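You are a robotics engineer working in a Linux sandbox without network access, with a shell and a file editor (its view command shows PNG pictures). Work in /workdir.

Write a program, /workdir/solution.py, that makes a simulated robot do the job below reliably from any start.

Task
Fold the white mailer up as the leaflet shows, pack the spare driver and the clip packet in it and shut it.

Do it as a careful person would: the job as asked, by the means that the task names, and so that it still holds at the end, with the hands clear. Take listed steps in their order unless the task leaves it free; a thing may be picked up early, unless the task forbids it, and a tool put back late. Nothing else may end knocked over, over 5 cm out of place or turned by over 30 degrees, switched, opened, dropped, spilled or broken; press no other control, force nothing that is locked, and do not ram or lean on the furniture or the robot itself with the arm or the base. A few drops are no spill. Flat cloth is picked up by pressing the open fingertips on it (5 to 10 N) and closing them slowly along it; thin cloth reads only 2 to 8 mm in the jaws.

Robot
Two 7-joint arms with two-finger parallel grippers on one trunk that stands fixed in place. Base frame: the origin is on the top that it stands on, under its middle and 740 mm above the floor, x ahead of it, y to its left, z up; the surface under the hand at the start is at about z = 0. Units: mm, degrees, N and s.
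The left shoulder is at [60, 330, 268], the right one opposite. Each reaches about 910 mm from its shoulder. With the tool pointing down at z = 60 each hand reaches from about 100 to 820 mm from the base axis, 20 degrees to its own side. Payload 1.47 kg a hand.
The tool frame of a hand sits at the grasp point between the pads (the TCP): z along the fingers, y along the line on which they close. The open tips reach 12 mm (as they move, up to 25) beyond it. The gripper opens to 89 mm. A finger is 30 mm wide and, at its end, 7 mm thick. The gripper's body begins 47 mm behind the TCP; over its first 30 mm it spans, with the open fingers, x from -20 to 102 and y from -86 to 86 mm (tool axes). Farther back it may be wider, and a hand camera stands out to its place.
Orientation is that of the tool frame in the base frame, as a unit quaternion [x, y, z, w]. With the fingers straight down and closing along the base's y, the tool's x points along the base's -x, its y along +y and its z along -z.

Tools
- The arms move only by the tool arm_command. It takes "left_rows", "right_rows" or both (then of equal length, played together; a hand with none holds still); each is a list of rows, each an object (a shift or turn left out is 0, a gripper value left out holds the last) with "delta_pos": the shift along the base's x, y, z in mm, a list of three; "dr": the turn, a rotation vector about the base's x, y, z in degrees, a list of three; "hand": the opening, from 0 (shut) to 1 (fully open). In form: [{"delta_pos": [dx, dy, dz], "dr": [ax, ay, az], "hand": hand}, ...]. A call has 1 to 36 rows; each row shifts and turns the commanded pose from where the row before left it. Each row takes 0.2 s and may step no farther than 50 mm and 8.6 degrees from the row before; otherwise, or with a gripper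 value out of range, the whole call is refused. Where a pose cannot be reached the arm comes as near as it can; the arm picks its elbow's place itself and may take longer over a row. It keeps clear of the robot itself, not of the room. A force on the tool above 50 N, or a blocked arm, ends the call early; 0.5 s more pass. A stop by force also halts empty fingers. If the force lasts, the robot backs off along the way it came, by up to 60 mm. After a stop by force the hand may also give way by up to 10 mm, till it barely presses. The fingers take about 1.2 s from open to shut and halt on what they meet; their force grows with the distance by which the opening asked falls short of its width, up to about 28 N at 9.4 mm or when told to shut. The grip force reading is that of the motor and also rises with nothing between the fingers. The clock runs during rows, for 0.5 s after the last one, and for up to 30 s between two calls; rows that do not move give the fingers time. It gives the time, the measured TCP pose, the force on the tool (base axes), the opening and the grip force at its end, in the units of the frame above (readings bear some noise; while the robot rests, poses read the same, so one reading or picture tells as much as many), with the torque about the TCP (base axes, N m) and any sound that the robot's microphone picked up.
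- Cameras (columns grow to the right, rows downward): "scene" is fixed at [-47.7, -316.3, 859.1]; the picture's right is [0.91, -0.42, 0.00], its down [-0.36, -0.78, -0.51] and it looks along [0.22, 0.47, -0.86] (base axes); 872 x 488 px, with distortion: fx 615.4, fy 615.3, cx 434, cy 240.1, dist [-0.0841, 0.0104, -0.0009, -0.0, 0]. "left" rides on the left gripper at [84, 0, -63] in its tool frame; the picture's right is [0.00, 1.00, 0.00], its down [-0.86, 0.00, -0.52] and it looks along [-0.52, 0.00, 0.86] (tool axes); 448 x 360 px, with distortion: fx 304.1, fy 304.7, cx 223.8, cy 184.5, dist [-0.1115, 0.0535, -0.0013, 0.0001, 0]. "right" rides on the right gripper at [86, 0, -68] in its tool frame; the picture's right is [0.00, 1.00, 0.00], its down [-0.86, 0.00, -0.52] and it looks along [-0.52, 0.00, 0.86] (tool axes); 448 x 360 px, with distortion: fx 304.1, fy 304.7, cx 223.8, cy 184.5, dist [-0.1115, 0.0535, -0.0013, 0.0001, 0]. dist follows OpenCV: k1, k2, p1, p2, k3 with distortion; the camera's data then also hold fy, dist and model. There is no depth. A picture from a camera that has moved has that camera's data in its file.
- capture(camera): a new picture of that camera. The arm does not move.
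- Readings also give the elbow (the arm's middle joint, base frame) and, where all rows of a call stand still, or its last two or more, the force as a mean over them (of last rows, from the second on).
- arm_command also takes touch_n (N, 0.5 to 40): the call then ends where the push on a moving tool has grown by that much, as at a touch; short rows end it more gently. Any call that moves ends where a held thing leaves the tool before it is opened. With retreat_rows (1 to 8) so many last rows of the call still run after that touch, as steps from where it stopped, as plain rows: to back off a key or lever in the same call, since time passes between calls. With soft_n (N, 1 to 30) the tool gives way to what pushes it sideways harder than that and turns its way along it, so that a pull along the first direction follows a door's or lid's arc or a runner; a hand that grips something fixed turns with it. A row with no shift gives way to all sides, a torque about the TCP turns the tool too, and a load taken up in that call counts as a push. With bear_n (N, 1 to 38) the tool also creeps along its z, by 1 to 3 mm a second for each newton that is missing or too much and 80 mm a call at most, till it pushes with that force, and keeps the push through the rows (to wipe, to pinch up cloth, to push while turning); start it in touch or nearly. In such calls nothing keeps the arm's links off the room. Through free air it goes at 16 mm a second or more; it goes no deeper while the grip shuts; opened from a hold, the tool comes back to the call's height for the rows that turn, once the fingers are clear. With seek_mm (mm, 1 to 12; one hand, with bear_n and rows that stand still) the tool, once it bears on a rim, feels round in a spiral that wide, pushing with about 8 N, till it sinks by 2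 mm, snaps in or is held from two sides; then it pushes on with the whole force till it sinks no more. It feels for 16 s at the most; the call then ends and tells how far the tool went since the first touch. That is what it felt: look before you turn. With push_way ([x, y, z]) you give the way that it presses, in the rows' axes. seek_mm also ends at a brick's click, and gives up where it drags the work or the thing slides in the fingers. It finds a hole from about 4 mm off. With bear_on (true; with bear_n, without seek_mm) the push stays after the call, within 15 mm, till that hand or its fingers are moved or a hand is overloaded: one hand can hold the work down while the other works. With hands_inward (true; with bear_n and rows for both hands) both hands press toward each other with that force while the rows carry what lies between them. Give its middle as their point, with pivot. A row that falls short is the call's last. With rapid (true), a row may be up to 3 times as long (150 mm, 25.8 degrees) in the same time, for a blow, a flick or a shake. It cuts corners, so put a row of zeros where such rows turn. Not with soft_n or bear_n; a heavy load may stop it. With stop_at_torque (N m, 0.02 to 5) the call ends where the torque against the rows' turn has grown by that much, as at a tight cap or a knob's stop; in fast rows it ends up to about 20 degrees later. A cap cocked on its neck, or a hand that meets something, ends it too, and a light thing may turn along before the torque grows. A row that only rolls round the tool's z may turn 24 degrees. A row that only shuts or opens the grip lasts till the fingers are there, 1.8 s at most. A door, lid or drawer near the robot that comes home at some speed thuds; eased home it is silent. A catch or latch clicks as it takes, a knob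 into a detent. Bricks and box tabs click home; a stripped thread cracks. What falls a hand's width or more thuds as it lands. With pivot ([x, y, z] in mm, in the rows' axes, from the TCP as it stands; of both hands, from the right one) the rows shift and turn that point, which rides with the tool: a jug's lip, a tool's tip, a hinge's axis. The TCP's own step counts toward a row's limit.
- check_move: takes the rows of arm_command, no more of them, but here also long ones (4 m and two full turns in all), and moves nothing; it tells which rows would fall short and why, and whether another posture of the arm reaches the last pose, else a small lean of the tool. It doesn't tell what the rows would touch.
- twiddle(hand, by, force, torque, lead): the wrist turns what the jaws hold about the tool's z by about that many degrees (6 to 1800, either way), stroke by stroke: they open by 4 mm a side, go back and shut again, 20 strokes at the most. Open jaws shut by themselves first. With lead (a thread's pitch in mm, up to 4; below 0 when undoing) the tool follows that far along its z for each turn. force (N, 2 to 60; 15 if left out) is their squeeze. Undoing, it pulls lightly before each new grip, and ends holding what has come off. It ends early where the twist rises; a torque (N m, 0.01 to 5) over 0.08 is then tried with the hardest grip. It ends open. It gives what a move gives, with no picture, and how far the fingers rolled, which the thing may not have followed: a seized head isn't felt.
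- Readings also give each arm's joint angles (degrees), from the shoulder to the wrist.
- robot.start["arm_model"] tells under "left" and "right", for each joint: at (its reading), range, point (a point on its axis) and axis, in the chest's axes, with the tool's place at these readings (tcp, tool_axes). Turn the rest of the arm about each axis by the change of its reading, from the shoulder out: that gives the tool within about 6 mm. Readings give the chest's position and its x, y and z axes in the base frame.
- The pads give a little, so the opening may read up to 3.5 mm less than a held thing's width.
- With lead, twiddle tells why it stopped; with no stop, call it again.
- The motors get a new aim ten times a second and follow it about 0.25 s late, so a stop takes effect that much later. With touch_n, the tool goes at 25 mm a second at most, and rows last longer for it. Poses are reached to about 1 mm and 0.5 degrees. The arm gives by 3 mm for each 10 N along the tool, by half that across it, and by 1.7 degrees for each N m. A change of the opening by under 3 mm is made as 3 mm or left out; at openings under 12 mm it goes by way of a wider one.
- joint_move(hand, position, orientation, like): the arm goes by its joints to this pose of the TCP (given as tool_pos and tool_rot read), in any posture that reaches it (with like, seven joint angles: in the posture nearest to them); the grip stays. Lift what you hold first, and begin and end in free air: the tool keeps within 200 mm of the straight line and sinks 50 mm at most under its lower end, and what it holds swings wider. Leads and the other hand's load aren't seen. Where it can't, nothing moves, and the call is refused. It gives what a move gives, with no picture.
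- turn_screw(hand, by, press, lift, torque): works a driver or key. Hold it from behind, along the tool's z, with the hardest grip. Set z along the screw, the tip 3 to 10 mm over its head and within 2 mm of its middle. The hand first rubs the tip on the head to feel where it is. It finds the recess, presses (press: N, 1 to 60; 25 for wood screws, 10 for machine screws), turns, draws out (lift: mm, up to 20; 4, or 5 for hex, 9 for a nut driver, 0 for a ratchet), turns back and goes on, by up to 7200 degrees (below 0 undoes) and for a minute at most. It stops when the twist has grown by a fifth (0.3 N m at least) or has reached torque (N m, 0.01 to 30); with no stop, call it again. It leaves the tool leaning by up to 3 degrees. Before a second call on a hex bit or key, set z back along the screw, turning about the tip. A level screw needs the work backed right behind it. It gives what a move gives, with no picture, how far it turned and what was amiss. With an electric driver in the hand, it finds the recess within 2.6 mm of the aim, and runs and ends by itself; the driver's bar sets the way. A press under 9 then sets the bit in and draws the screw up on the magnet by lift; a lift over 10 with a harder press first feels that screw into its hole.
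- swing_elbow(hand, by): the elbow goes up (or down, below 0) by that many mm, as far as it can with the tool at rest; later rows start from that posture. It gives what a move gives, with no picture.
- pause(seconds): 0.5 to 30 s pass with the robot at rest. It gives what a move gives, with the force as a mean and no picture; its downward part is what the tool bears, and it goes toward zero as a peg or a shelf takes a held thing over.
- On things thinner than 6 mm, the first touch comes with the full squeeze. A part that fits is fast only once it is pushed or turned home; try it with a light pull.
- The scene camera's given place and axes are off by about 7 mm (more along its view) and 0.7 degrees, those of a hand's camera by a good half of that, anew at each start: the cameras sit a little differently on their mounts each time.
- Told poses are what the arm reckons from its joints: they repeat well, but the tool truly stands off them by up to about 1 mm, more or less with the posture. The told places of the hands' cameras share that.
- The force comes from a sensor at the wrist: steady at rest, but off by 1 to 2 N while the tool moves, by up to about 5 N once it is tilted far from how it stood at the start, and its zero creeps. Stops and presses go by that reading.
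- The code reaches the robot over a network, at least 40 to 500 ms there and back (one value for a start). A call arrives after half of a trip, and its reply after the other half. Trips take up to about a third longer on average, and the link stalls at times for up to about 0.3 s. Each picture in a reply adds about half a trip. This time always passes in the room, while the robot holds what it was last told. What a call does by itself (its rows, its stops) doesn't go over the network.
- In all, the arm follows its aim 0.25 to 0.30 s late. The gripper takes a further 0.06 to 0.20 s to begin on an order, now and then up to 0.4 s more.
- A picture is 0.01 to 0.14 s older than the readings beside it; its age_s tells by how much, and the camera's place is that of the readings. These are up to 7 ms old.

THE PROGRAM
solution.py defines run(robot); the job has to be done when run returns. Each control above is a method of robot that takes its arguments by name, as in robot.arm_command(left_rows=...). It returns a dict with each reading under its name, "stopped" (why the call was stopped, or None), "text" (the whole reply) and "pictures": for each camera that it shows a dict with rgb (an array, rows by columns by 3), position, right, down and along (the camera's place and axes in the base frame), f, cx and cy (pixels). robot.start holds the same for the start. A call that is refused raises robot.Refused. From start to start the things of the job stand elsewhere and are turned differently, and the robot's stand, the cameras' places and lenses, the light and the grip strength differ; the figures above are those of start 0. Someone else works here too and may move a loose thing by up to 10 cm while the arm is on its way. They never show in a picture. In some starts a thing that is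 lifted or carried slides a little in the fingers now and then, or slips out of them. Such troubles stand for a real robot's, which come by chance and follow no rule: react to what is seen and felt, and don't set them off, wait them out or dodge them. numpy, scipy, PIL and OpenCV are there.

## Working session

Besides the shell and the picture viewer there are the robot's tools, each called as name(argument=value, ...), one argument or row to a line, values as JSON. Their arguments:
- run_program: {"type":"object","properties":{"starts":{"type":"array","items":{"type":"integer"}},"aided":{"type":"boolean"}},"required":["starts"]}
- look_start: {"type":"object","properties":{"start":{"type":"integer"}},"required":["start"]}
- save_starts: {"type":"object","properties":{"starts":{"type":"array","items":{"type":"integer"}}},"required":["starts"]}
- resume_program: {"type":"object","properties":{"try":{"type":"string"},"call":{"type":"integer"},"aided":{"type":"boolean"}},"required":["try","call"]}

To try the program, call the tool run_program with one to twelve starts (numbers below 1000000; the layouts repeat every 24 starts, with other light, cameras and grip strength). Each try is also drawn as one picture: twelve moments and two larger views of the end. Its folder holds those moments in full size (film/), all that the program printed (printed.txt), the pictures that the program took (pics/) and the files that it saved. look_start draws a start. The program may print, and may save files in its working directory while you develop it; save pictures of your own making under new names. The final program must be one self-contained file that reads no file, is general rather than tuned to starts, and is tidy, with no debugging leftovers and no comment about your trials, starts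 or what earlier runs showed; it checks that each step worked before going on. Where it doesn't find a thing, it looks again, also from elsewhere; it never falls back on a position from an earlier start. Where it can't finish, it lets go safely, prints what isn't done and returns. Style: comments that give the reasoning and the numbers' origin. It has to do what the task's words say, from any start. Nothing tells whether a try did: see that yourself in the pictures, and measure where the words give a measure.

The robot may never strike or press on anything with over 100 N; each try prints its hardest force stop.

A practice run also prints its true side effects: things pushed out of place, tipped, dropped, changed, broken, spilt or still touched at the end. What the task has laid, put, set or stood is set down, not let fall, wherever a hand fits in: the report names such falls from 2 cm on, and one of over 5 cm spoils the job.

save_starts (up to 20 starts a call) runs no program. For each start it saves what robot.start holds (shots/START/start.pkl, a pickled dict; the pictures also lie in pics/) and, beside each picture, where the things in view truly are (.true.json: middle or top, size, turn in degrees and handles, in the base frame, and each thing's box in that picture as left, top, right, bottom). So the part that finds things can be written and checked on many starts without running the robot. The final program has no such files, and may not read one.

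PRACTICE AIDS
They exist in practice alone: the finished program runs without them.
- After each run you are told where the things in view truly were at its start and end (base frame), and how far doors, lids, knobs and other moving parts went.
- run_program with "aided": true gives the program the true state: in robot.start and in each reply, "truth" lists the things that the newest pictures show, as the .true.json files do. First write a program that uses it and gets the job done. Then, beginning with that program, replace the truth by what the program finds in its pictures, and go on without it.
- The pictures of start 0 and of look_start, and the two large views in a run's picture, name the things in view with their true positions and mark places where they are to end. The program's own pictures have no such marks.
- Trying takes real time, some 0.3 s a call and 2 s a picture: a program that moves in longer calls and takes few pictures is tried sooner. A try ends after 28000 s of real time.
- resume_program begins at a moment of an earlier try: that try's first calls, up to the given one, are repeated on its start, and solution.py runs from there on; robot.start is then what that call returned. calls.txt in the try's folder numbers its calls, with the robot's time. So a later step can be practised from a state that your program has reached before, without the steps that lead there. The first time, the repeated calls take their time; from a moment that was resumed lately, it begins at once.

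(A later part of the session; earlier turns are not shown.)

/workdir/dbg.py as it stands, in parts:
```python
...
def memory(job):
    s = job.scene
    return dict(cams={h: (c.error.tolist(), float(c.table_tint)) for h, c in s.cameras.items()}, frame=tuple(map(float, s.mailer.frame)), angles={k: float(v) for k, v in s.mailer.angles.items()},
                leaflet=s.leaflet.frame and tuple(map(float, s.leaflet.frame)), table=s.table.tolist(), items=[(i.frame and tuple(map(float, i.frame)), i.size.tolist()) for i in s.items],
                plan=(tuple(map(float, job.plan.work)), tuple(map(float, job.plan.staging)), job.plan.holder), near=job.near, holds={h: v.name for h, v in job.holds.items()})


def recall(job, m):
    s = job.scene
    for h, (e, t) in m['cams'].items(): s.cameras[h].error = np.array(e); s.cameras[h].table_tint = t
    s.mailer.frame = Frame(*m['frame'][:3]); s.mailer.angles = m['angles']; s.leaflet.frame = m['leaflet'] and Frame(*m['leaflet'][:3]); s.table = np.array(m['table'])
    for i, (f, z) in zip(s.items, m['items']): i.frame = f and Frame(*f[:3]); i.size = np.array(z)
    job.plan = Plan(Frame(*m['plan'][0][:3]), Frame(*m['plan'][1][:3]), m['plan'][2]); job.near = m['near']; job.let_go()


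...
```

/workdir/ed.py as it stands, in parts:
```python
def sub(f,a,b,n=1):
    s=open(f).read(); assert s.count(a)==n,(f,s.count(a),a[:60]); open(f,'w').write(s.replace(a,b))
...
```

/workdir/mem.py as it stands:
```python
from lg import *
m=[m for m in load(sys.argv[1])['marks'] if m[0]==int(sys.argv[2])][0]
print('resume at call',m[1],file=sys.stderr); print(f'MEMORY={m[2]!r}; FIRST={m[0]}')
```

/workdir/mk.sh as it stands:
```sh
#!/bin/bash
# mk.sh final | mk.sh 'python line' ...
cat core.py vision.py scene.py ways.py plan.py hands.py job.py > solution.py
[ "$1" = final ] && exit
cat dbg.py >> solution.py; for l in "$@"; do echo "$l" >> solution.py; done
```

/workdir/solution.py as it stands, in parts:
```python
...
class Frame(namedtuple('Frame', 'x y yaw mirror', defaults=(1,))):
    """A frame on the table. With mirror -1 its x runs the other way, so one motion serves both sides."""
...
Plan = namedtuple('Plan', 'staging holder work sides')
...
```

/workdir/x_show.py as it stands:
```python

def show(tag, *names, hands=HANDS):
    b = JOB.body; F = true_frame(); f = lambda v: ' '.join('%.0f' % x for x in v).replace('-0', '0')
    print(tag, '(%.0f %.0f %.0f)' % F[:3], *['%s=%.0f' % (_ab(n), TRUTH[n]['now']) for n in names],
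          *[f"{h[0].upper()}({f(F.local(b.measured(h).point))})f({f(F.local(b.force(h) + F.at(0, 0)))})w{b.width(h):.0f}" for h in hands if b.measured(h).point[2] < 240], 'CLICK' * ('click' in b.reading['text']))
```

```bash
cd /workdir && cat hands.py
```

```text
# ------------------------------------------------------------------ handling

Hold = namedtuple('Hold', 'name end')       # what a hand holds, and what it has to do before it can rise


class Worker:
    """The skills that the steps share: getting about, looking, holding down, picking up."""

    def __init__(self, robot):
        self.body = Body(robot)
        self.scene = Scene(self.body)
        self.mailer = self.scene.mailer
        self.holds = {}

    def box(self, side):
        return self.mailer.frame.side(side)

    # -------------------------------------------------------------- getting about

    def rise(self, hand, high=HIGH):
        if hand in self.holds:
            self.holds.pop(hand).end()
        if self.body.aim[hand].point[2] < high - 15:
            self.body.go(hand, self.body.aim[hand].at_height(high), speed=220)

    def posture(self, hand, ways):
        _, joints, swept = self.scene.posture(hand, ways, np.vstack([MAST, self.body.balls(OTHER[hand])]))
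        if joints is None or self.scene.leaflet_gap(np.vstack(swept)) < -AMPLE:
            raise Trouble(f'the {hand} arm has no room or reach')
        return joints

    def obstacles(self, hand):
        return np.vstack([MAST, self.body.balls(OTHER[hand]), *([self.scene.mailer_balls()] if self.mailer.frame else [])])

    def swing(self, hand, way, joints):
        body = self.body
        route = self.scene.swing_route(hand, body.joints(hand), joints, self.obstacles(hand), 1500)
        if route is None:
            raise Trouble(f'the {hand} arm has no free way')
        for via in route[:-1]:
            body.swing(hand, body.arm[hand].way(via, 0), via)
        body.swing(hand, way, joints)

    def hover(self, hand, way, *later):
        """Go high above a waypoint, in a posture that also serves for the later ones."""
        self.rise(hand)
        if self.body.aim[hand].width > way.width + 1:
            self.body.grip(hand, way.width)
        ways = [*approach(way), *later]
        self.swing(hand, ways[0], self.posture(hand, ways))
        if self.body.aim[hand].width < way.width - 1:
            self.body.grip(hand, way.width)

    def travel(self, hand, way, *later):
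        self.hover(hand, way, *later)
        self.body.go(hand, way, speed=200)

    def sighted(self, hand, *ways):
        """Go above waypoints at the mailer and look; gives them for where the mailer is now."""
        for _ in range(3):
            self.hover(hand, *ways)
            before, point = self.mailer.frame, ways[0].point
            self.look(hand)
            ways = [carried(way, before, self.mailer.frame) for way in ways]
            if np.linalg.norm(ways[0].point - point) < AMPLE:
                return ways
        raise Trouble('the mailer does not keep its place')

    def park(self, hand):
        if np.linalg.norm(self.body.aim[hand].point - parked(hand).point) > 1:
            self.hover(hand, parked(hand))

    def let_go(self):
        """Get both hands clear from wherever a step was broken off, the one that holds the mailer last."""
        for hand in sorted(HANDS, key=lambda h: h in self.holds):
            with contextlib.suppress(Trouble):
                aim = self.body.aim[hand]
                if hand not in self.holds and aim.point[2] < HIGH - 15:
                    self.body.grip(hand, min(OPEN, self.body.width(hand) + 16))
                    self.body.go(hand, self.body.aim[hand].shifted(-aim.rot[:, 2] * 45), speed=50)
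            with contextlib.suppress(Trouble):
                self.rise(hand)
        for hand in HANDS * 2:      # one may have to make way before the other can go
            with contextlib.suppress(Trouble):
                self.park(hand)

    # -------------------------------------------------------------- looking

    def glances(self, target, count):
        """Yields views of a point on the table from up to `count` sides."""
        for hand, way in itertools.islice(viewpoints(self.scene, target), count):
            self.park(OTHER[hand])
            self.hover(hand, way)
            yield self.scene.view(hand)

    def find(self, item):
        """Look for an item where it was last seen, then all over the table."""
        targets = [vec(x, s * y, 0) for x, y in ((280, 170), (30, 190), (300, 460), (60, 560), (480, 200))
                   for s in (1, -1)]
        if item.frame:
            last = item.frame.at(0, 0)
            targets = sorted([last, *targets], key=lambda target: np.linalg.norm(target - last))
        for count, target in itertools.product((1, 3), targets):
            if self.scene.table_margin(target) > -60:
                if any(self.scene.spot(item, [view]) for view in self.glances(target, count)):
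                    return
        raise Trouble(f'the {item.name} was not found')

    def look(self, hand, *creases):
        """Measure the mailer's place and some of its creases from where a hand is."""
        if not self.scene.track([self.scene.view(hand)], creases):
            raise Trouble('the mailer is not as expected')

    def inspect(self, side, camera, *creases):
        """The same from above, with the camera beside the mailer (0) or before it (-90)."""
        hand, box = SIDE_HAND[side], self.box(side)
        self.hover(hand, box.way(*((95, 0) if camera == 0 else (60, -15)), HIGH, camera, width=OPEN))
        self.look(hand, *creases)

    # -------------------------------------------------------------- holding

    def holding(self, hand, name):
        return hand in self.holds and self.holds[hand].name == name

    def hold(self, hand, way, newtons, brace=0, name='down'):
        """From above, press fingertips on flat card; `brace` is a sideways force against the push that is to come."""
        body = self.body
        body.go(hand, over(way, CARD + 8), speed=200)
        free = body.force(hand)
        self.holds[hand] = Hold(name, lambda: None)
        body.go(hand, body.aim[hand].shifted(-UP * 10), speed=20)
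        if not body.push(hand, -UP, newtons * 0.8, 30, free):
            raise Trouble('the holding hand found no table')
        body.press(hand, brace - UP * newtons, free)

    def pin(self, side):
        """Spread fingertips curl up under more than about 30 N, so they press with less."""
        hand = SIDE_HAND[side]
        if not self.holding(hand, 'pin'):
            self.hold(hand, *self.sighted(hand, pin_way(self.box(side))), 24, name='pin')

    def take_wall(self, hand, name, layers, above, *ways):
        """Grip a wall of the box along `ways`, the last of which is the way out."""
        body = self.body
        above, *ways, away = self.sighted(hand, above, *ways)
        body.go(hand, above, speed=200)
        body.go(hand, *ways, touch_n=10)
        taken = self.mailer.frame

        def end():
            body.grip(hand, 30)
            body.go(hand, *[carried(way, taken, self.mailer.frame) for way in (above, away)], speed=100)

        self.holds[hand] = Hold(name, end)
        if abs(body.grip(hand, 0) / CARD - layers) > 0.5 * layers:
            raise Trouble(f'the {name} is not in the jaws')

    def drag(self, hand, place):
        """Bring the box, which this hand alone holds, to a place."""
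        self.body.go(hand, carried(self.body.aim[hand], self.mailer.frame, place), speed=60, spin=20)
        self.mailer.frame = place

    def hold_front(self, side, place):
        """Hold the box at a place by its front wall. The other hand keeps it down while that wall is set upright."""
        hand = SIDE_HAND[side]
        if not self.holding(hand, 'front wall'):
            if not self.holding(OTHER[hand], 'front wall'):
                self.park(hand)
                self.pin(-side)
            self.take_wall(hand, 'front wall', 1, *front_grip_ways(self.box(side)))
            self.mailer.angles['front'] = 90
        self.park(OTHER[hand])
        self.drag(hand, place)

    def clamp(self, side, place):
        """Hold the box at a place by a finished side wall, which is three layers thick."""
        hand = SIDE_HAND[side]
        if not self.holding(hand, 'side wall'):
            self.park(OTHER[hand])
            self.take_wall(hand, 'side wall', 3, *clamp_ways(self.box(side)))
            self.drag(hand, place)

    # -------------------------------------------------------------- flaps

    def catch_edge(self, hand, hinge, flap, free, bearing):
        """Slide up to a flap and push on its edge. The rounded fingertip must bear on the table, or it rides up."""
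        body, length, load = self.body, HANDLES[flap].length, HANDLES[flap].load
        inward = -heading(hinge.bearing(0))
        body.go(hand, edge_way(hinge, length + 8, 6), edge_way(hinge, length + 8, 0), speed=20)
        body.push(hand, -UP, bearing, 10, free)
        table = body.measured(hand).point[2]
        body.go(hand, body.aim[hand].shifted(inward * 8), speed=30)
        friction = 0.7 * (body.force(hand) - free)[2]
        return (body.push(hand, inward, 3 + max(1, friction), 10, free) and body.measured(hand).point[2] < table + 2.2
                and body.press(hand, inward * load - UP, free) @ inward > load * 0.6)

    def pry(self, hand, hinge, flap):
        """From above its edge, lift a flap by pushing on that edge and rising; gives the crease's frame as felt."""
        body, length, load = self.body, HANDLES[flap].length, HANDLES[flap].load

        def back_of(way):
            return hinge.local(way.point) - vec(FINGER, 0, 0)

        body.go(hand, edge_way(hinge, length + 8, 10), speed=200)
        free = body.force(hand)
        if not any(self.catch_edge(hand, hinge, flap, free, bearing) for bearing in (4, 7)):
            raise Trouble('the edge of the flap was not felt')
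        crease = back_of(body.measured(hand))[0] - length
        radius = back_of(body.aim[hand])[0] - crease       # less than the flap's length: that keeps up the push
        body.go(hand, *[lifted(body.aim[hand], hinge, radius, angle) for angle in range(10, 61, 10)], speed=60)
        held = np.linalg.norm(body.force(hand) - free) > load * 0.25
        hinge = Frame(*hinge.at(crease, 0)[:2], hinge.yaw, hinge.mirror)
        body.go(hand, edge_way(hinge, length * 0.75, length * 0.8), edge_way(hinge, length + 8, length * 0.6),
                edge_way(hinge, length + 8, length + 5), speed=60)
        if not held:
            raise Trouble('the flap slid off the finger')
        return hinge

    def take_flap(self, hand, hinge, flap, angle=0):
        """Pinch a flap that no longer lies flat, upright."""
        ways = straddle_ways(hinge, HANDLES[flap].length, angle)
        self.body.go(hand, *ways[:2], speed=100)
        self.body.go(hand, *ways[2:], speed=60)
        self.pinch(hand)
        return self.body.aim[hand]

    def pinch(self, hand):
        if not CARD / 2 < self.body.grip(hand, 0) < 2 * CARD:
            raise Trouble('the flap is not in the jaws')

    # -------------------------------------------------------------- items

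    def pick(self, item, hand, way):
        """Take an item, after a last look from just above it; 7 mm of squeeze make about 20 N."""
        body, wide = self.body, way.opened(min(OPEN, way.width + 30))
        self.travel(hand, wide.shifted(UP * 45), wide)
        if not item.lies_in(self.scene.view(hand)):
            raise Trouble(f'the {item.name} has been moved')
        body.go(hand, wide.shifted(UP * 22))
        body.go(hand, wide, touch_n=8)
        body.grip(hand, way.width - 7)
        self.check_held(item, hand, way)

    def check_held(self, item, hand, way):
        if abs(self.body.width(hand) - way.width) > 4.5:
            raise Trouble(f'the {item.name} is not in the jaws')

    def carry(self, item, hand, *ways):
        """Bring the item in the hand to the first waypoint, at the least height at which the way is free."""
        body = self.body
        for high in (100, 160, HIGH):
            path = [*approach(ways[0], high), *ways[1:]]
            begin = body.arm[hand].solve(body.aim[hand].at_height(high), body.joints(hand))
            end = self.posture(hand, path)
            if begin is not None and self.scene.swings_clear(hand, begin, end, self.obstacles(hand), 2 * AMPLE):
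                break
        self.rise(hand, high)
        self.check_held(item, hand, ways[0])
        self.swing(hand, path[0], end)
        body.go(hand, ways[0].opened(body.aim[hand].width))
        self.check_held(item, hand, ways[0])

    def set_down(self, item, hand, way, clear):
        """Lower the item in the hand until it stands, which should be at `way`, and open the jaws by `clear`."""
        body = self.body
        low = way.opened(body.aim[hand].width)
        body.go(hand, low.shifted(UP * 14), speed=50)
        body.touches(hand, low.shifted(-UP * 3), 4)
        self.check_held(item, hand, way)
        body.grip(hand, min(OPEN, way.width + clear))

    def shift(self, item, hand, grip, ways, clear):
        """Take an item to the last of `ways`; if that can't be done while it is still held, put it back."""
        self.pick(item, hand, grip)
        try:
            self.carry(item, hand, *ways)
            self.set_down(item, hand, ways[-1], clear)
        except Trouble:
            if self.body.width(hand) > grip.width - 4.5:
                self.carry(item, hand, grip.shifted(UP * 40), grip)
                self.set_down(item, hand, grip, 30)
            raise
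```

```bash
cd /workdir && cat job.py
```

```text
# ------------------------------------------------------------------ the job

ATTEMPTS = 3


class Job(Worker):
    """The steps of the leaflet. Each begins from what is seen, so that it can be done again if its check fails."""

    def __init__(self, robot):
        super().__init__(robot)
        self.plan = None
        self.near = 1           # the side of the mailer that is nearer to the leaflet

    def steps(self):
        driver, clips = self.scene.items
        return [('find the things', self.survey),
                ('draw the blank out', self.fetch),
                ('fold up the back wall', self.fold_back),
                ('fold up the front wall', self.fold_front),
                ('fold in the first ears', lambda: self.fold_ears(self.near)),
                ('fold in the other ears', lambda: self.fold_ears(-self.near)),
                ('roll the first side wall in', lambda: self.fold_side(self.near, self.hold_ears)),
                ('roll the other side wall in', lambda: self.fold_side(-self.near, self.clamp)),
                ('pack the spare driver', lambda: self.pack(driver, self.near)),
                ('pack the clip packet', lambda: self.pack(clips, -self.near)),
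                ('fold in the first wing', lambda: self.fold_wing(self.near)),
                ('fold in the other wing', lambda: self.fold_wing(-self.near)),
                ('fold the tuck flap', lambda: self.fold_tuck(-self.near)),
                ('shut the lid', lambda: self.shut_lid(-self.near))]

    def survey(self):
        """Each hand looks at its end of the table and, from four sides, at the middle."""
        views, central = [], []
        for hand in HANDS:
            self.rise(hand, HIGH + 40)
        for hand in HANDS:
            self.park(hand)
            views.append(self.scene.view(hand))
        for s, hand in SIDE_HAND.items():
            for x, y, camera in ((270, 120, 90), (280, 40, 0), (230, -60, -90), (270, 0, 180)):
                self.hover(hand, Way(vec(x, -s * y, HIGH + 30), attitude(-s * camera), OPEN))
                views.append(self.scene.view(hand))
            central.append(views[-3])
            self.park(hand)
        self.scene.survey(views, central)
        for item in self.scene.items:
            if not item.frame:
                self.find(item)
        self.plan = choose(plans(self.scene), 'fold the mailer')
        self.near = leaflet_side(self.scene, self.plan.work)

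    def find_blank(self, *creases):
        views = []
        for view in self.glances(self.mailer.frame.at(0, 110), 3):
            views.append(view)
            if self.scene.track(views, creases):
                return
        raise Trouble('the mailer was not found')

    def put_aside(self, item, route):
        """Move an item if it is in the way or can't be taken for packing where it lies; tells whether it did."""
        scene, places = self.scene, {self.plan.work, *self.plan.sides.values()}
        if (is_aside(scene, item, item.frame.at(0, 0), places, route)
                and any(room > 0.5 for room, _ in packing_grips(scene, item, item.frame, places))):
            return False
        hand, grip, frame = choose(moves_aside(scene, item, places, route), f'take the {item.name}')
        goal = carried(grip, item.frame, frame)
        item.doubted = True
        self.park(OTHER[hand])
        self.shift(item, hand, grip, [goal.shifted(UP * 40), goal], 30)
        item.frame = frame
        return True

    def make_way(self, item, route):
        for _ in range(3):
            if item.doubted:
                self.find(item)
            if not self.put_aside(item, route):
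                return
        raise Trouble(f'the {item.name} is still in the way')

    def fetch(self):
        """Bring the flat blank to the staging place, and leave its tuck flap raised as a handle."""
        staging, work = self.plan.staging, self.plan.work
        for _ in range(4):
            route = plan_route(self.scene, staging)
            for item in self.scene.items:
                self.make_way(item, [self.mailer.frame, *route, Frame(*np.mean([staging[:3], work[:3]], axis=0))])
            self.find_blank(*[flap for flap in HANDLES if self.mailer.angles[flap]])
            blank = self.mailer.frame
            if (np.linalg.norm(staging.local(blank.at(0, 0))) < 12 and abs(wrap(blank.yaw - staging.yaw)) < 4
                    and self.mailer.angles['tuck'] > 25):
                return
            self.draw_blank(route)
        raise Trouble('the blank does not come to its place')

    def draw_blank(self, route):
        """The fingers slide on flat card as easily as the card on the table, so it is drawn by a raised flap."""
        body = self.body
        flap, hand, planned, holder, route = choose(grips_on_blank(self.scene, route), 'pick up the blank')
        handle, angle, before = HANDLES[flap], self.mailer.angles[flap], self.mailer.frame
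        self.park(OTHER[hand])
        self.hover(hand, *drawing_ways(self.mailer, flap, planned, route))
        self.hover(OTHER[hand], holder)
        self.hold(OTHER[hand], holder, 25, heading(planned.bearing(0)) * handle.load * 0.3)
        self.look(hand)
        blank = self.mailer.frame
        hinge = planned.moved(before, blank)
        if np.linalg.norm(planned.local(hinge.at(0, 0))) > AMPLE:
            raise Trouble('the blank has been moved')
        if angle < FLAT:
            self.mailer.angles[flap] = FLAT
            hinge = self.pry(hand, hinge, flap)
        else:
            body.go(hand, straddle_ways(hinge, handle.length, angle)[0].at_height(HIGH))
        self.mailer.angles[flap] = 50
        grip = self.take_flap(hand, hinge, flap, angle).shifted(UP * 6)
        body.go(hand, grip)
        self.park(OTHER[hand])
        body.go(hand, *[carried(grip, blank, frame) for frame in route], speed=100, spin=25)
        self.mailer.frame = route[-1]
        # The jaws follow the flap as it springs back, or it would push the blank away.
        body.go(hand, carried(hinge.way(28, 0, grip.point[2], 90, width=26), blank, route[-1]), speed=25)

    def fold_back(self):
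        """Lift back wall and lid together by the tuck flap, go on to the work place, and crease the wall there.

        A crease that is held for some seconds keeps 0.58 of its angle, so the wall is taken to its stop at 136.
        """
        body, side, work = self.body, self.plan.holder, self.plan.work
        hand, helper, angle = SIDE_HAND[-side], SIDE_HAND[side], self.mailer.angles['tuck']
        self.park(hand)
        self.hold(helper, *self.sighted(helper, floor_way(self.box(side))), 20)
        box = self.box(side)
        self.hover(hand, *raising_ways(box, work))
        self.take_flap(hand, tuck_frame(box), 'tuck', angle)
        body.go(hand, *[raising_way(box, a) for a in range(8, 89, 8)], speed=120)
        body.wait(2)
        body.go(hand, *[raising_way(box, a) for a in range(80, 55, -8)], speed=120)
        del self.holds[helper]
        body.go(helper, body.aim[helper].at_height(60), box.way(130, -12, 160, 0))
        body.go(hand, raising_way(work.side(side), 56), speed=80)
        self.mailer.frame = work
        self.mailer.angles.update(back=56, tuck=34)
        self.hold(helper, *self.sighted(helper, far_pin_way(self.box(side))), 28)
        box = self.box(side)
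        body.go(hand, *[raising_way(box, a) for a in range(64, 121, 8)], speed=120)
        body.go(hand, *[raising_way(box, a) for a in (128, 136, 141)], speed=50)
        body.wait(8)
        body.go(hand, *[raising_way(box, a) for a in range(136, 79, -8)], speed=120)
        body.grip(hand, 60)
        self.mailer.angles.update(back=79, tuck=5)
        self.inspect(-side, 0, 'back')
        self.expect('the back wall', 'back', 65)

    def expect(self, what, crease, least):
        if self.mailer.angles[crease] < least:
            raise Trouble(f'{what} stands at only {self.mailer.angles[crease]:.0f} degrees')

    def fold_front(self):
        """Pick the front wall up by its edge, then push it over to its stop with the side of a finger."""
        body = self.body
        side = choose(((room_at_front(self.scene, self.box(s)), s) for s in (self.near, -self.near)),
                      'raise the front wall')
        hand = SIDE_HAND[-side]
        if self.mailer.angles['front'] < FLAT:
            self.park(hand)
            self.hold(OTHER[hand], *self.sighted(OTHER[hand], brace_way(self.box(side))), 28,
                      heading(self.box(side).bearing(-90)) * 6)
            hinge = hinge_frame(self.box(side), 'front', -32, -90)
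            self.hover(hand, edge_way(hinge, WALL + 8, 10))
            self.pry(hand, hinge, 'front')
            self.mailer.angles['front'] = 27
        self.pin(side)
        rise, sweep = front_wall_ways(self.box(side))
        if body.aim[hand].point[2] > 100:
            self.travel(hand, *rise[:2], sweep[-1])
        body.go(hand, *rise, *sweep, speed=50)
        body.wait(5)
        body.go(hand, *sweep[::-1], *rise[:4:-1], rise[5].at_height(80), speed=60)
        self.mailer.angles['front'] = 79
        self.inspect(-side, 0, 'front', 'back')
        self.expect('the front wall', 'front', 62)

    def fold_ears(self, side):
        body, hand = self.body, SIDE_HAND[side]
        self.hold_front(-side, self.plan.sides[side])
        self.inspect(side, 0, 'back')
        front, back, away = ear_ways(self.box(side), self.mailer.angles['back'])
        self.travel(hand, *front, *back)
        for ways in (front, back):
            body.go(hand, *ways, speed=70)
            body.wait(3)
        body.go(hand, *away, speed=70)
        ears = ('front ear', side), ('back ear', side)
        self.mailer.angles.update(dict.fromkeys(ears, 85), back=62)
        self.inspect(side, 0, 'back', *ears)
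        for ear in ears:
            self.expect('an ear', ear, 70)

    def hold_ears(self, side, place):
        """Keep front and back wall upright by pinching both ears of one side."""
        body, hand = self.body, SIDE_HAND[side]
        self.hold_front(-side, place)
        above, ear, ears = self.sighted(hand, *[side_way(self.box(side), EAR_X + 0.5, y, z, 30, forward=lean)
                                                for y, z, lean in ((32, 85, 0), (32, 29, 0), (1, 27, 8))])
        body.go(hand, above, speed=200)
        body.go(hand, ear, speed=50)
        # Folding the ears has pushed the back wall out; drawn upright once, it stands like the front wall again.
        body.grip(hand, 0)
        box = self.mailer.frame
        body.go(hand, *[swung(body.aim[hand], box.at(0, HALF_WIDTH, CARD / 2), heading(box.yaw) * angle)
                        for angle in (9, 18, 27)], speed=40)
        body.wait(1)
        body.grip(hand, 30)
        body.go(hand, ears)
        self.park(OTHER[hand])
        self.mailer.angles.update(front=79, back=79)
        free = body.force(hand)
        body.grip(hand, 0)
        # The walls rest at 79 degrees. The side wall passes between them, and over the ears, if both stand at
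        # 86 to 91: for that the ears' tips have to go down by 9.7 mm.
        floor = body.measured(hand).point[2] - 9.7
        for _ in range(14):
            height = body.measured(hand).point[2] - floor
            if height < 0.7:
                break
            self.sink(hand, min(3, height * 0.6), free)
        body.press(hand, -UP * 5, free)
        self.holds[hand] = Hold('ears', lambda: body.grip(hand, 30))
        self.mailer.angles.update(front=88, back=88)

    def sink(self, hand, depth, free):
        """Go down, giving way to what pushes sideways."""
        step = (self.body.force(hand) - free) * vec(1, 1, 0) / 8 - UP * depth
        self.body.go(hand, self.body.aim[hand].shifted(step), speed=30)

    def fold_side(self, side, steady):
        """Crease the end of a side flap, roll the flap over the ears and press its tab into the slot."""
        body, hand, flap = self.body, SIDE_HAND[side], ('inner', 1)
        steady(-side, self.plan.sides[side])
        self.inspect(side, -90)
        box = self.box(side)
        hinge = hinge_frame(box, flap, 0, -90)
        self.hover(hand, edge_way(hinge, HANDLES[flap].length + 8, 10), *roll_ways(box))
        hinge = self.pry(hand, hinge, flap)
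        hinge = Frame(*hinge.at(0, 14)[:2], hinge.yaw, hinge.mirror)
        grip = self.take_flap(hand, hinge, flap)
        arc = [lifted(grip, hinge, HANDLES[flap].length, a) for a in range(12, 85, 12)]
        body.go(hand, *arc, speed=80)
        body.wait(2)
        body.go(hand, *arc[:2:-1], speed=80)
        body.grip(hand, 30)
        body.go(hand, body.aim[hand].at_height(135))
        body.go(hand, *roll_ways(box), speed=80)
        clicks = body.clicks
        for squeeze in (7, 0):
            # The tab snaps in at about 20 N; 38 N set the top of the wall square.
            body.grip(hand, squeeze)
            for _ in range(12):
                lack = 38 - body.force(hand)[2]
                if lack < 3:
                    break
                self.sink(hand, min(3, lack / 3), 0)
            body.wait(3)
            body.go(hand, body.aim[hand].at_height(body.measured(hand).point[2] + 1))
            if body.clicks > clicks:
                break
        body.grip(hand, 40)
        body.go(hand, body.aim[hand].at_height(60), box.way(80, -14, 110, -90, width=40))
        if body.clicks == clicks:
            raise Trouble('the tab of the side wall did not click home')
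        self.mailer.angles.update({(name, side): 90 for name in ('outer', 'rim', 'inner', 'front ear', 'back ear')},
                                  front=90, back=90)
        self.rise(OTHER[hand])
        self.park(OTHER[hand])
        self.inspect(side, -90)

    def pack(self, item, side):
        scene, body = self.scene, self.body
        item.doubted = True
        self.make_way(item, [])
        hand, camera = choose(packing_grips(scene, item, item.frame, [self.mailer.frame]), f'take the {item.name}')
        ways = packing_ways(self.box(side), item.size)
        self.park(OTHER[hand])
        self.shift(item, hand, item_way(item.frame, item.size, camera), ways, 6)
        item.frame = None
        body.go(hand, body.aim[hand].shifted(-ways[-1].rot[:, 2] * 75), speed=80)
        self.inspect(1 if hand == 'right' else -1, -90)

    def fold_wing(self, side):
        """Fold a wing flat against the lid for a second; it springs back to 96 degrees."""
        body, hand = self.body, SIDE_HAND[side]
        self.clamp(-side, self.plan.sides[side])
        self.inspect(side, 0)
        box = self.box(side)
        ways = wing_ways(box)
        self.travel(hand, *ways)
        body.go(hand, *ways[1:], speed=80)
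        body.grip(hand, 0)
        body.wait(1)
        body.go(hand, *[box.way(x, y, z, 0, 0, 33, width, pad=-90)
                        for x, y, z, width in ((57, 28, 124, 30), (80, 16, 120, 44), (130, 16, 120, 44))], speed=80)
        self.mailer.angles['wing', side] = 96
        self.inspect(side, 0, ('wing', side))
        self.expect('the wing', ('wing', side), 87)

    def fold_tuck(self, side):
        body, hand = self.body, SIDE_HAND[side]
        self.clamp(-side, self.plan.sides[side])
        box = self.box(side)
        # The lid gives way backward, as the hand can't lean over far enough by itself.
        bend = [tuck_way(box, -25 * t, 78 * t) for t in (0.25, 0.5, 0.75, 1)]
        self.travel(hand, tuck_way(box, 0, 0, 60), *bend, *itertools.chain(*closing_ways(box)))
        self.pinch(hand)
        body.go(hand, *bend, speed=60)
        body.wait(5)
        body.go(hand, tuck_way(box, -14, 62), tuck_way(box, -4, 45), speed=60)
        body.grip(hand, 66)
        body.go(hand, box.way(44, 32, 185, 180, width=66), box.way(44, 32, 228, 180, width=66))
        self.mailer.angles['tuck'] = 35

    def shut_lid(self, side):
        body, hand = self.body, SIDE_HAND[side]
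        self.clamp(-side, self.plan.sides[side])
        sweep, lead, home = closing_ways(self.box(side))
        if body.aim[hand].point[2] > HIGH - 15:
            self.travel(hand, *sweep, *lead, *home)
        body.go(hand, *sweep[:3], speed=80)
        free = body.force(hand)
        body.go(hand, *sweep[3:], speed=50)
        self.park(OTHER[hand])
        body.go(hand, *lead, *home, speed=50)
        body.push(hand, -UP, 12, 12, free)
        body.wait(5)
        body.go(hand, body.aim[hand].at_height(150))
        self.mailer.angles.update(lid=90, tuck=90)
        self.inspect(side, -90, 'lid')
        self.expect('the lid', 'lid', 86)

    def recover(self):
        self.let_go()
        if self.plan:
            self.find_blank()


def run(robot):
    job = Job(robot)
    steps = job.steps()
    for index, (name, step) in enumerate(steps):
        for attempt in range(ATTEMPTS):
            try:
                if attempt:
                    job.recover()
                step()
                break
            except Trouble as trouble:
                print(f'Could not {name}: {trouble}.')
        else:
            print('Not done:', ', '.join(name for name, _ in steps[index:]))
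            break
    job.let_go()
```

```bash
cd /workdir && cat plan.py && cat ed.py q.py lg.py | head -90
```

```text
# ------------------------------------------------------------------ choosing places

# Flat, the blank is too long for the room between the mast and the leaflet. So its back wall is raised at `staging`,
# with the hand of side `holder` on its floor; back and front wall are creased at `work`; and each side is folded at
# its place in `sides`. Where there is room, the last three are the same.
Plan = namedtuple('Plan', 'staging holder work sides')

# Places for the mailer, the best first: far enough out for both arms to point down, front wall toward the robot.
PLACES = [Frame(305 + x, y, yaw - 90) for x, y, yaw in sorted(
    itertools.product((-40, -20, -10, 0, 15, 30, 50, 75, 100, 125, 150), range(-240, 241, 20), range(-60, 61, 10)),
    key=lambda step: np.abs(step) @ (1.5, 1, 3))]


def room_for_both(scene, side, ways, hold):
    """Room for the hand of one side on its waypoints while the other hand is at `hold`."""
    room, _, swept = scene.room(SIDE_HAND[-side], [hold])
    return room > 0.25 and min(room, scene.room(SIDE_HAND[side], [ways[0].at_height(HIGH), *ways], *swept).room)


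def room_to_lie(scene, place):
    """Room on the table for the open mailer, with its lid leaning back."""
    flaps = place.place(np.array([(-220, 0, 0), (220, 0, 0), (0, -120, 0), (0, 60, 0)]))
    return min(scene.table_margin(flaps), scene.leaflet_gap(scene.mailer_balls(place, back=56))) / AMPLE


def room_to_fold(scene, box):
    """Room for folding one side, at the poses in which the hands come nearest to things or their limits.

    That is always tight, so 0.65 of the room counts as the whole.
    """
    other, ears = box.side(-box.mirror), ear_ways(box, 66)
    pry = edge_way(hinge_frame(box, ('inner', 1), camera=-90), 73, 0)
    front, clamp = front_grip_ways(other)[2], clamp_ways(other)[1]
    room = room_to_lie(scene, box.side(1))
    for ways, hold in (([*ears[0][::2], *ears[1][3::2]], front), ([pry, *roll_ways(box)[4::3]], clamp),
                       (wing_ways(box)[::3], clamp)):
        if room > 0.25:
            room = min(room, room_for_both(scene, box.mirror, ways, hold))
    return room > 0.25 and room / 0.65


def room_to_shut(scene, box):
    ways = [tuck_way(box, 0, 0), tuck_way(box, -25, 78), *[ways[-1] for ways in closing_ways(box)]]
    return room_for_both(scene, box.mirror, ways[:3], clamp_ways(box.side(-box.mirror))[1])


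def leaflet_side(scene, place):
    return 1 if scene.leaflet.frame and place.local(scene.leaflet.frame.at(0, 0))[0] > 0 else -1


def room_to_raise(scene, box, work):
    """Room to raise the back wall, with the hand of the side of `box` holding the blank."""
    ways = raising_ways(box, work)
    return min(room_for_both(scene, -box.mirror, ways[:-2], floor_way(box)),
               room_for_both(scene, -box.mirror, ways[-3:], far_pin_way(work.side(box.mirror))),
               scene.leaflet_gap(scene.mailer_balls(box.side(1), tuck=40)) / AMPLE)


def room_at_front(scene, box):
    """The same for the front wall."""
    pry = edge_way(hinge_frame(box, 'front', -32, -90), WALL + 8, 0)
    return min(room_for_both(scene, -box.mirror, [pry], brace_way(box)),
               room_for_both(scene, -box.mirror, [pry, front_wall_ways(box)[1][-1]], pin_way(box)))


def plans(scene):
    sides = {side: choose(((room_to_fold(scene, place.side(side)), place) for place in PLACES), 'fold the mailer')
             for side in SIDE_HAND}
    for work in (*sides.values(), *PLACES):
        near = leaflet_side(scene, work)
        room = room_to_lie(scene, work) > 0.5 and max(room_at_front(scene, work.side(side)) for side in SIDE_HAND)
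        if room > 0.4:
            for back, aside, holder in itertools.product((150, 170, 190, 120), (0, 50), (-near, near)):
                box = Frame(*work.at(-aside * near, -back)[:2], work.yaw, holder)
                yield room_to_raise(scene, box, work), Plan(box.side(1), holder, work, sides)


def plan_route(scene, goal):
    """Frames on the way of the flat blank: straight, or sideways first if it would brush the leaflet."""
    start = scene.mailer.frame
    steps = vec(goal.x - start.x, goal.y - start.y, wrap(goal.yaw - start.yaw))
    routes = [[Frame(*(start[:3] + steps * t - vec(bend * 4 * t * (1 - t), 0, 0))) for t in np.arange(1, 7) / 6]
              for bend in (0, 30, 60, 90)]
    gaps = [min(scene.leaflet_gap(scene.mailer_balls(frame)) for frame in route) for route in routes]
    return routes[np.argmax(np.minimum(gaps, 10))]


def short_routes(route):
    """The route and its first parts, ending up to 40 mm nearer, where the flat tuck flap is clear of the leaflet."""
    step = -heading(route[-1].yaw + 90) * 40 / len(route)
    nearer = [Frame(*(frame[:3] + step * (index + 1))) for index, frame in enumerate(route)]
    return nearer, nearer[:-1], nearer[:-2], nearer[:-3]


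def holders(scene, hand, hinge, handle, swept):
    """Ways to hold the blank down in line with a flap while the other arm, which sweeps `swept`, picks that up."""
    for aside, lean, behind, toward, flip in itertools.product(
            (0, 20, -20, 40, -40), (22, 0, 32), handle.behind, range(0, 360, 30), (0, 180)):
        way = over(hinge.way(-behind, aside, 0, toward + flip, toward, lean), CARD)
        yield scene.room(hand, approach(way), *swept, *scene.item_balls()).room, way


def drawing_ways(mailer, flap, hinge, route):
    """The main poses of the hand that picks up a flap and draws the blank along a route."""
    length, angle = HANDLES[flap].length, mailer.angles[flap]
    ways = straddle_ways(hinge, length, angle)[1:]
    if angle < FLAT:
        ways[:-1] = edge_way(hinge, length + 8, 0), ways[0]
    return ways + [carried(ways[-1], mailer.frame, frame) for frame in route]


def grips_on_blank(scene, whole_route):
    """Flap, hand, frame on the crease, holder and route with which the blank can be picked up and drawn."""
    mailer = scene.mailer
    for flap, handle in HANDLES.items():
        routes = [whole_route] if flap == 'tuck' or mailer.angles['tuck'] >= FLAT else short_routes(whole_route)
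        for route, along, side, camera in itertools.product(routes, handle.offsets, SIDE_HAND, (90, -90)):
            hand, hinge = SIDE_HAND[side], hinge_frame(mailer.frame, flap, along, camera)
            first, *later = drawing_ways(mailer, flap, hinge, route)
            crossed = side * sin(hinge.bearing(0)) > 0.25       # the flap points to the holding hand's side
            if crossed or scene.table_margin(first.point) < 5:
                continue
            room, _, swept = scene.room(hand, approach(first) + later, scene.idle[OTHER[hand]], *scene.item_balls())
            if room > 0.25:
                for holding, holder in holders(scene, OTHER[hand], hinge, handle, swept[:-len(route)]):
                    yield min(room, holding), (flap, hand, hinge, holder, route)
                    if holding >= room:
                        break


def nearer_first(y):
    return HANDS if y > 0 else HANDS[::-1]


def room_to_grip(scene, item, hand, way, *obstacles):
    wide = way.opened(min(OPEN, way.width + 30))
    return scene.room(hand, approach(wide), scene.idle[OTHER[hand]], *scene.item_balls(item), *obstacles).room


def packing_grips(scene, item, frame, places):
    """Hand and camera side with which an item that lies at `frame` can be taken for packing."""
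    box = np.vstack([scene.mailer_balls(place, back=90, front=90) for place in places])
    for hand, camera in itertools.product(nearer_first(frame.y), (0, 180)):
        yield room_to_grip(scene, item, hand, item_way(frame, item.size, camera), box), (hand, camera)


def is_aside(scene, item, point, places, route):
    """Whether an item there is clear of the blank on its route and of the fingers round the mailer's places."""
    radius = np.linalg.norm(item.size[:2]) / 2
    return (all(max(np.abs(place.local(point)[:2] + (0, 25)) - (250, 125)) > radius + 5 for place in places)
            and all(gap(as_balls([point], radius), scene.mailer_balls(frame)) > 10 for frame in route))


def moves_aside(scene, item, places, route):
    """Hand, grip and new frame that bring an item out of the way, to where it can be taken for packing."""
    spots = [vec(x, y, 0) for x in range(140, 560, 20) for y in range(-700, 701, 20)]
    spots = [p for p in spots if scene.table_margin(p) > 50 and scene.leaflet_gap(as_balls([p])) > 60
             and min(np.linalg.norm((p - arm.shoulder)[:2]) for arm in scene.body.arm.values()) > 250
             and all(gap(as_balls([p]), balls) > 75 for balls in scene.item_balls(item))
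             and is_aside(scene, item, p, places, route)]
    spots.sort(key=lambda p: np.linalg.norm(p - item.frame.at(0, 0)))
    for hand, lean, camera in itertools.product(nearer_first(item.frame.y), (14, 0, 28, -14, -28, 40, -40),
                                                (0, 180, 90, -90)):
        way = item_way(item.frame, item.size, camera, lean)
        taking = room_to_grip(scene, item, hand, way, scene.mailer_balls())
        if taking < 0.25:
            continue
        for spot, yaw in itertools.product(spots[:40:4], range(0, 360, 45)):
            frame = Frame(*spot[:2], yaw)
            room = min(taking, room_to_grip(scene, item, hand, carried(way, item.frame, frame), scene.mailer_balls()))
            if room > 0.25 and any(packing > 0.7 for packing, _ in packing_grips(scene, item, frame, places)):
                yield room, (hand, way, frame)
                if room == taking:
                    break


def viewpoints(scene, target):
    """Hands and poses from which a point on the table is seen 20 degrees off the vertical, between the fingers."""
    for camera, hand in itertools.product((0, 90, -90, 45, -45, 180), nearer_first(target[1])):
        way = Way(target + heading(camera) * 50 + UP * (HIGH + 20), attitude(camera), OPEN)
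        if scene.room(hand, [way], scene.idle[OTHER[hand]]).room > 0.6:
            yield hand, way
def sub(f,a,b,n=1):
    s=open(f).read(); assert s.count(a)==n,(f,s.count(a),a[:60]); open(f,'w').write(s.replace(a,b))
def between(f,a,b,new):
    s=open(f).read(); assert s.count(a)==1,(f,s.count(a),a); i=s.index(a); j=s.index(b,i+1) if b else len(s); open(f,'w').write(s[:i]+new+s[j:])
exec(open('p.py').read())
from lg import load
B=Body(R)
def st(e):
    B.reading=e['r']; m=e['truth']['white mailer']; return Frame(m[0],m[1],m[3])
def nearest(a,b):
    d=cdist(a[:,:3],b[:,:3])-a[:,3:]-b[:,3]; i,j=np.unravel_index(d.argmin(),d.shape); return round(d.min()),int(i),int(j)
"""lg.py RUN[/START] from:to[:step] [hands] : compact listing of a try's log"""
import sys,glob,pickle,os
from core import *
def load(r):
    if r.startswith('m'): return pickle.load(open(f'/tmp/log{r[1:]}.pkl','rb'))
    a=r.split('/'); D=pickle.load(open(glob.glob(f"runs/{a[0]}_start{a[1] if a[1:] else '*'}/log.pkl")[0],'rb'))
    for e in D['log']: e['extra']=re.sub(r'stops so far.*? N ?|; the commanded pose.*','',e['extra'])
    return D
ab=lambda n:''.join(x[0] for x in n.split())
def listing(D,sl,hands='lr'):
    last={n:np.array(v) for n,v in D['log'][max(0,(sl.start or 0)-1)]['truth'].items()} if sl.start else {}; w0=None; f=lambda v:' '.join('%.0f'%x for x in v).replace('-0','0')
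    for e in D['log'][sl]:
        T=e['truth']; m=T['white mailer']; F=Frame(m[0],m[1],m[3]); r=e['r']; o=[e['n']]; w='/'.join(e['where'].split('/')[-2:])
        if 'left_tool_pos' not in r: print(e['n'],'picture'); continue
        if w!=w0: o.append(w); w0=w
        for h in HANDS:
            p=np.array(r[h+'_tool_pos'])+Rotation.from_quat(r[h+'_tool_rot']).as_matrix()@fingertip(max(0,r[h+'_grip_width']))
            if h[0] in hands and p[2]<240: o.append(f"{h[0].upper()}({f(F.local(p))})f({f(F.local(r[h+'_contact_force']+F.at(0,0)))})w{r[h+'_grip_width']:.0f}")
        for n,v in T.items():
            if np.abs(np.array(v)-last.get(n,0)).max()>1.5: last[n]=np.array(v); o.append(f"{ab(n)}={f(np.ravel(v))}")
        print(*o,e['extra'][:200])
if __name__=='__main__':
    a=[int(x) if x else None for x in sys.argv[2].split(':')]
    if a[0] and a[0]>0: a[0]-=1
    listing(load(sys.argv[1]),slice(*a),*sys.argv[3:])
```

```bash
cd /workdir && python3 - <<'E'
from ed import *
sub('dbg.py',"plan=(tuple(map(float, job.plan.work)), tuple(map(float, job.plan.staging)), job.plan.holder), near","plan=(tuple(map(float, job.plan.work)), tuple(map(float, job.plan.staging)), job.plan.holder, {k: tuple(map(float, v)) for k, v in job.plan.sides.items()}), near")
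sub('dbg.py',"job.plan = Plan(Frame(*m['plan'][0][:3]), Frame(*m['plan'][1][:3]), m['plan'][2]);","p = m['plan']; job.plan = Plan(Frame(*p[1][:3]), p[2], Frame(*p[0][:3]), {k: Frame(*(p[3][k] if p[3:] else p[0])[:3]) for k in (1, -1)});")
E
./mk.sh TRUE_TRACK=True ATTEMPTS=1 "$(python3 mem.py 043/56 12)" DY=0; cat x_show.py x1.py >> solution.py; python3 -c "import solution"
```

```text
resume at call 452
```

resume_program(
  try="043_start56",
  call=452,
  aided=true,
)

```text
start 56: the program ran to its end; ended at 963 s after 54 calls; force stops 0; side effects: none; picture: runs/045_start56/film.png
truly, at the start (base frame, mm): white mailer middle [110.0, -185.0, 2.0], turned -27.0 degrees; spare driver middle [273.0, 117.0, 11.0], turned -140.0 degrees; white mailer inside top [112.0, -182.0, 3.0], turned -27.0 degrees; clip packet middle [181.0, -511.0, 9.0], turned -83.0 degrees; leaflet middle [509.0, -15.0, 133.0], turned -89.0 degrees; white mailer right lid wing middle [267.0, -87.0, 2.0], turned to 0.0 degrees (shut 90.0, open 0.0); white mailer right back ear middle [237.0, -161.0, 2.0], turned to 0.0 degrees (shut 90.0, open 0.0); white mailer tuck flap middle [217.0, 24.0, 2.0], turned to -0.0 degrees (shut 90.0, open 0.0); white mailer lid middle [183.0, -43.0, 2.0], turned to -0.0 degrees (shut 90.0, open 0.0); white mailer right inner wall middle [274.0, -269.0, 2.0], turned to -0.0 degrees (shut 90.0, open 0.0); white mailer right wall top middle [244.0, -253.0, 2.0], turned to -0.0 degrees (shut 90.0, open 0.0); white mailer right outer wall middle [213.0, -238.0, 2.0], turned to -0.0 degrees (shut 90.0, open 0.0); white mailer back wall middle [147.0, -114.0, 2.0], turned to -0.0 degrees (shut 90.0, open 0.0)
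truly, at the end (base frame, mm): 
truly, parts that move: white mailer right lid wing turns from 90 (shut) to 0 (open) degrees: 0 at the start, 0 to 101.5 on the way, 101.4 at the end; white mailer right back ear turns from 90 (shut) to 0 (open) degrees: 0 at the start, 0 to 89.5 on the way, 89.4 at the end; white mailer tuck flap turns from 90 (shut) to 0 (open) degrees: -0 at the start, -0.1 to 114.1 on the way, 88.1 at the end; white mailer lid turns from 90 (shut) to 0 (open) degrees: -0 at the start, -13.6 to 91.5 on the way, 91.5 at the end; white mailer right inner wall turns from 90 (shut) to 0 (open) degrees: -0 at the start, -0 to 93.7 on the way, 93.7 at the end; white mailer right wall top turns from 90 (shut) to 0 (open) degrees: -0 at the start, -0 to 88.8 on the way, 85.6 at the end; white mailer right outer wall turns from 90 (shut) to 0 (open) degrees: -0 at the start, -0 to 89.8 on the way, 89.6 at the end; white mailer back wall turns from 90 (shut) to 0 (open) degrees: -0 at the start, -0 to 91.2 on the way, 91.2 at the end
12 #22 884s (305 1 -90) bw=89 fw=90 liw=88 llw=95 low=90 lwt=91 rbe=89 rfe=89 riw=93 rlw=102 row=90 rwt=87 tf=33
sweep (305 0 -90) l=8 tf=105 L(-19 32 149)f(-1 -1 5)w40 
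unclamp (305 0 -90) l=8 tf=108 L(-19 32 148)f(0 -1 4)w40 
0 (305 0 -90) l=10 tf=110 L(-19 22 140)f(0 0 3)w33 
1 (305 0 -90) l=18 tf=111 L(-19 9 132)f(0 1 6)w34 
2 (305 0 -90) l=30 tf=112 L(-19 -3 118)f(0 0 5)w38 
3 (305 0 -90) l=45 tf=114 L(-19 -14 102)f(1 0 3)w38 
4 (306 1 -90) l=57 tf=113 L(-18 -21 90)f(0 1 2)w38 
5 (308 1 -90) l=66 tf=110 L(-19 -25 79)f(0 -1 3)w38 
6 (309 1 -90) l=74 tf=102 L(-19 -26 75)f(0 -1 2)w41 
7 (309 1 -90) l=77 tf=101 L(-19 -25 73)f(-1 0 3)w47 
8 (306 2 -90) l=80 tf=98 L(-18 -31 79)f(0 0 2)w50 
9 (297 2 -89) l=82 tf=97 L(-18 -14 74)f(0 0 1)w10 
10 (294 2 -89) l=86 tf=93 L(-18 -15 69)f(-1 1 2)w10 
push (294 2 -89) l=92 tf=88 L(-18 -14 63)f(-4 1 10)w10 
up (293 2 -89) l=92 tf=88 L(-19 -14 150)f(0 0 0)w10 
later (293 2 -89) l=92 tf=88 L(-18 -14 150)f(0 0 0)w10 
13 #48 954s (293 2 -89) lfe=89 l=92 tf=88
end #54 963s (293 2 -89) 125
```

View /workdir/runs/045_start56/film.png

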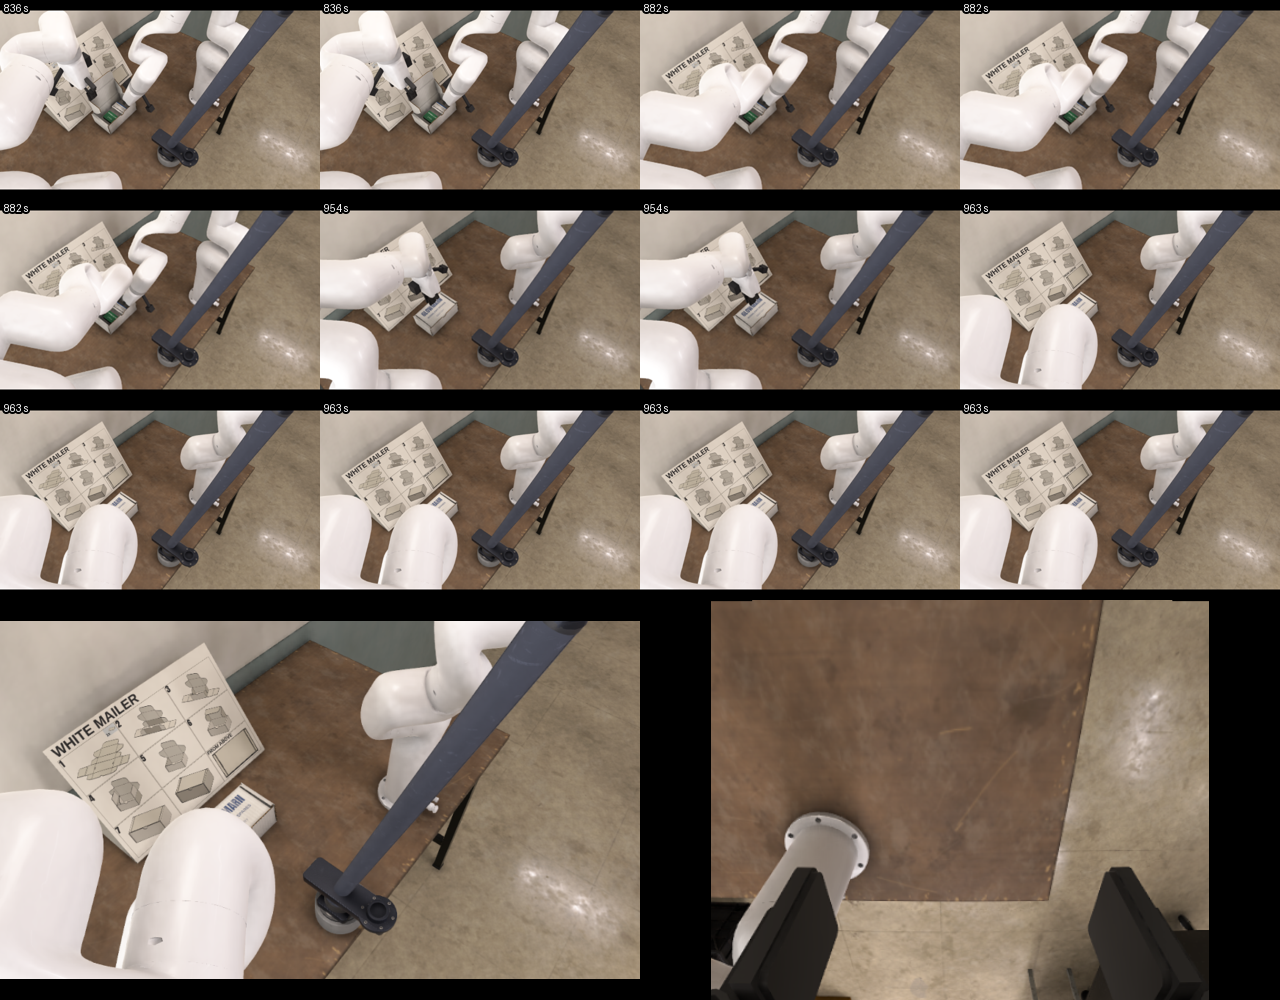

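```bash
cd /workdir && sed -i 's/^DY=0/DY=3/' solution.py
```

```text
(no output)
```

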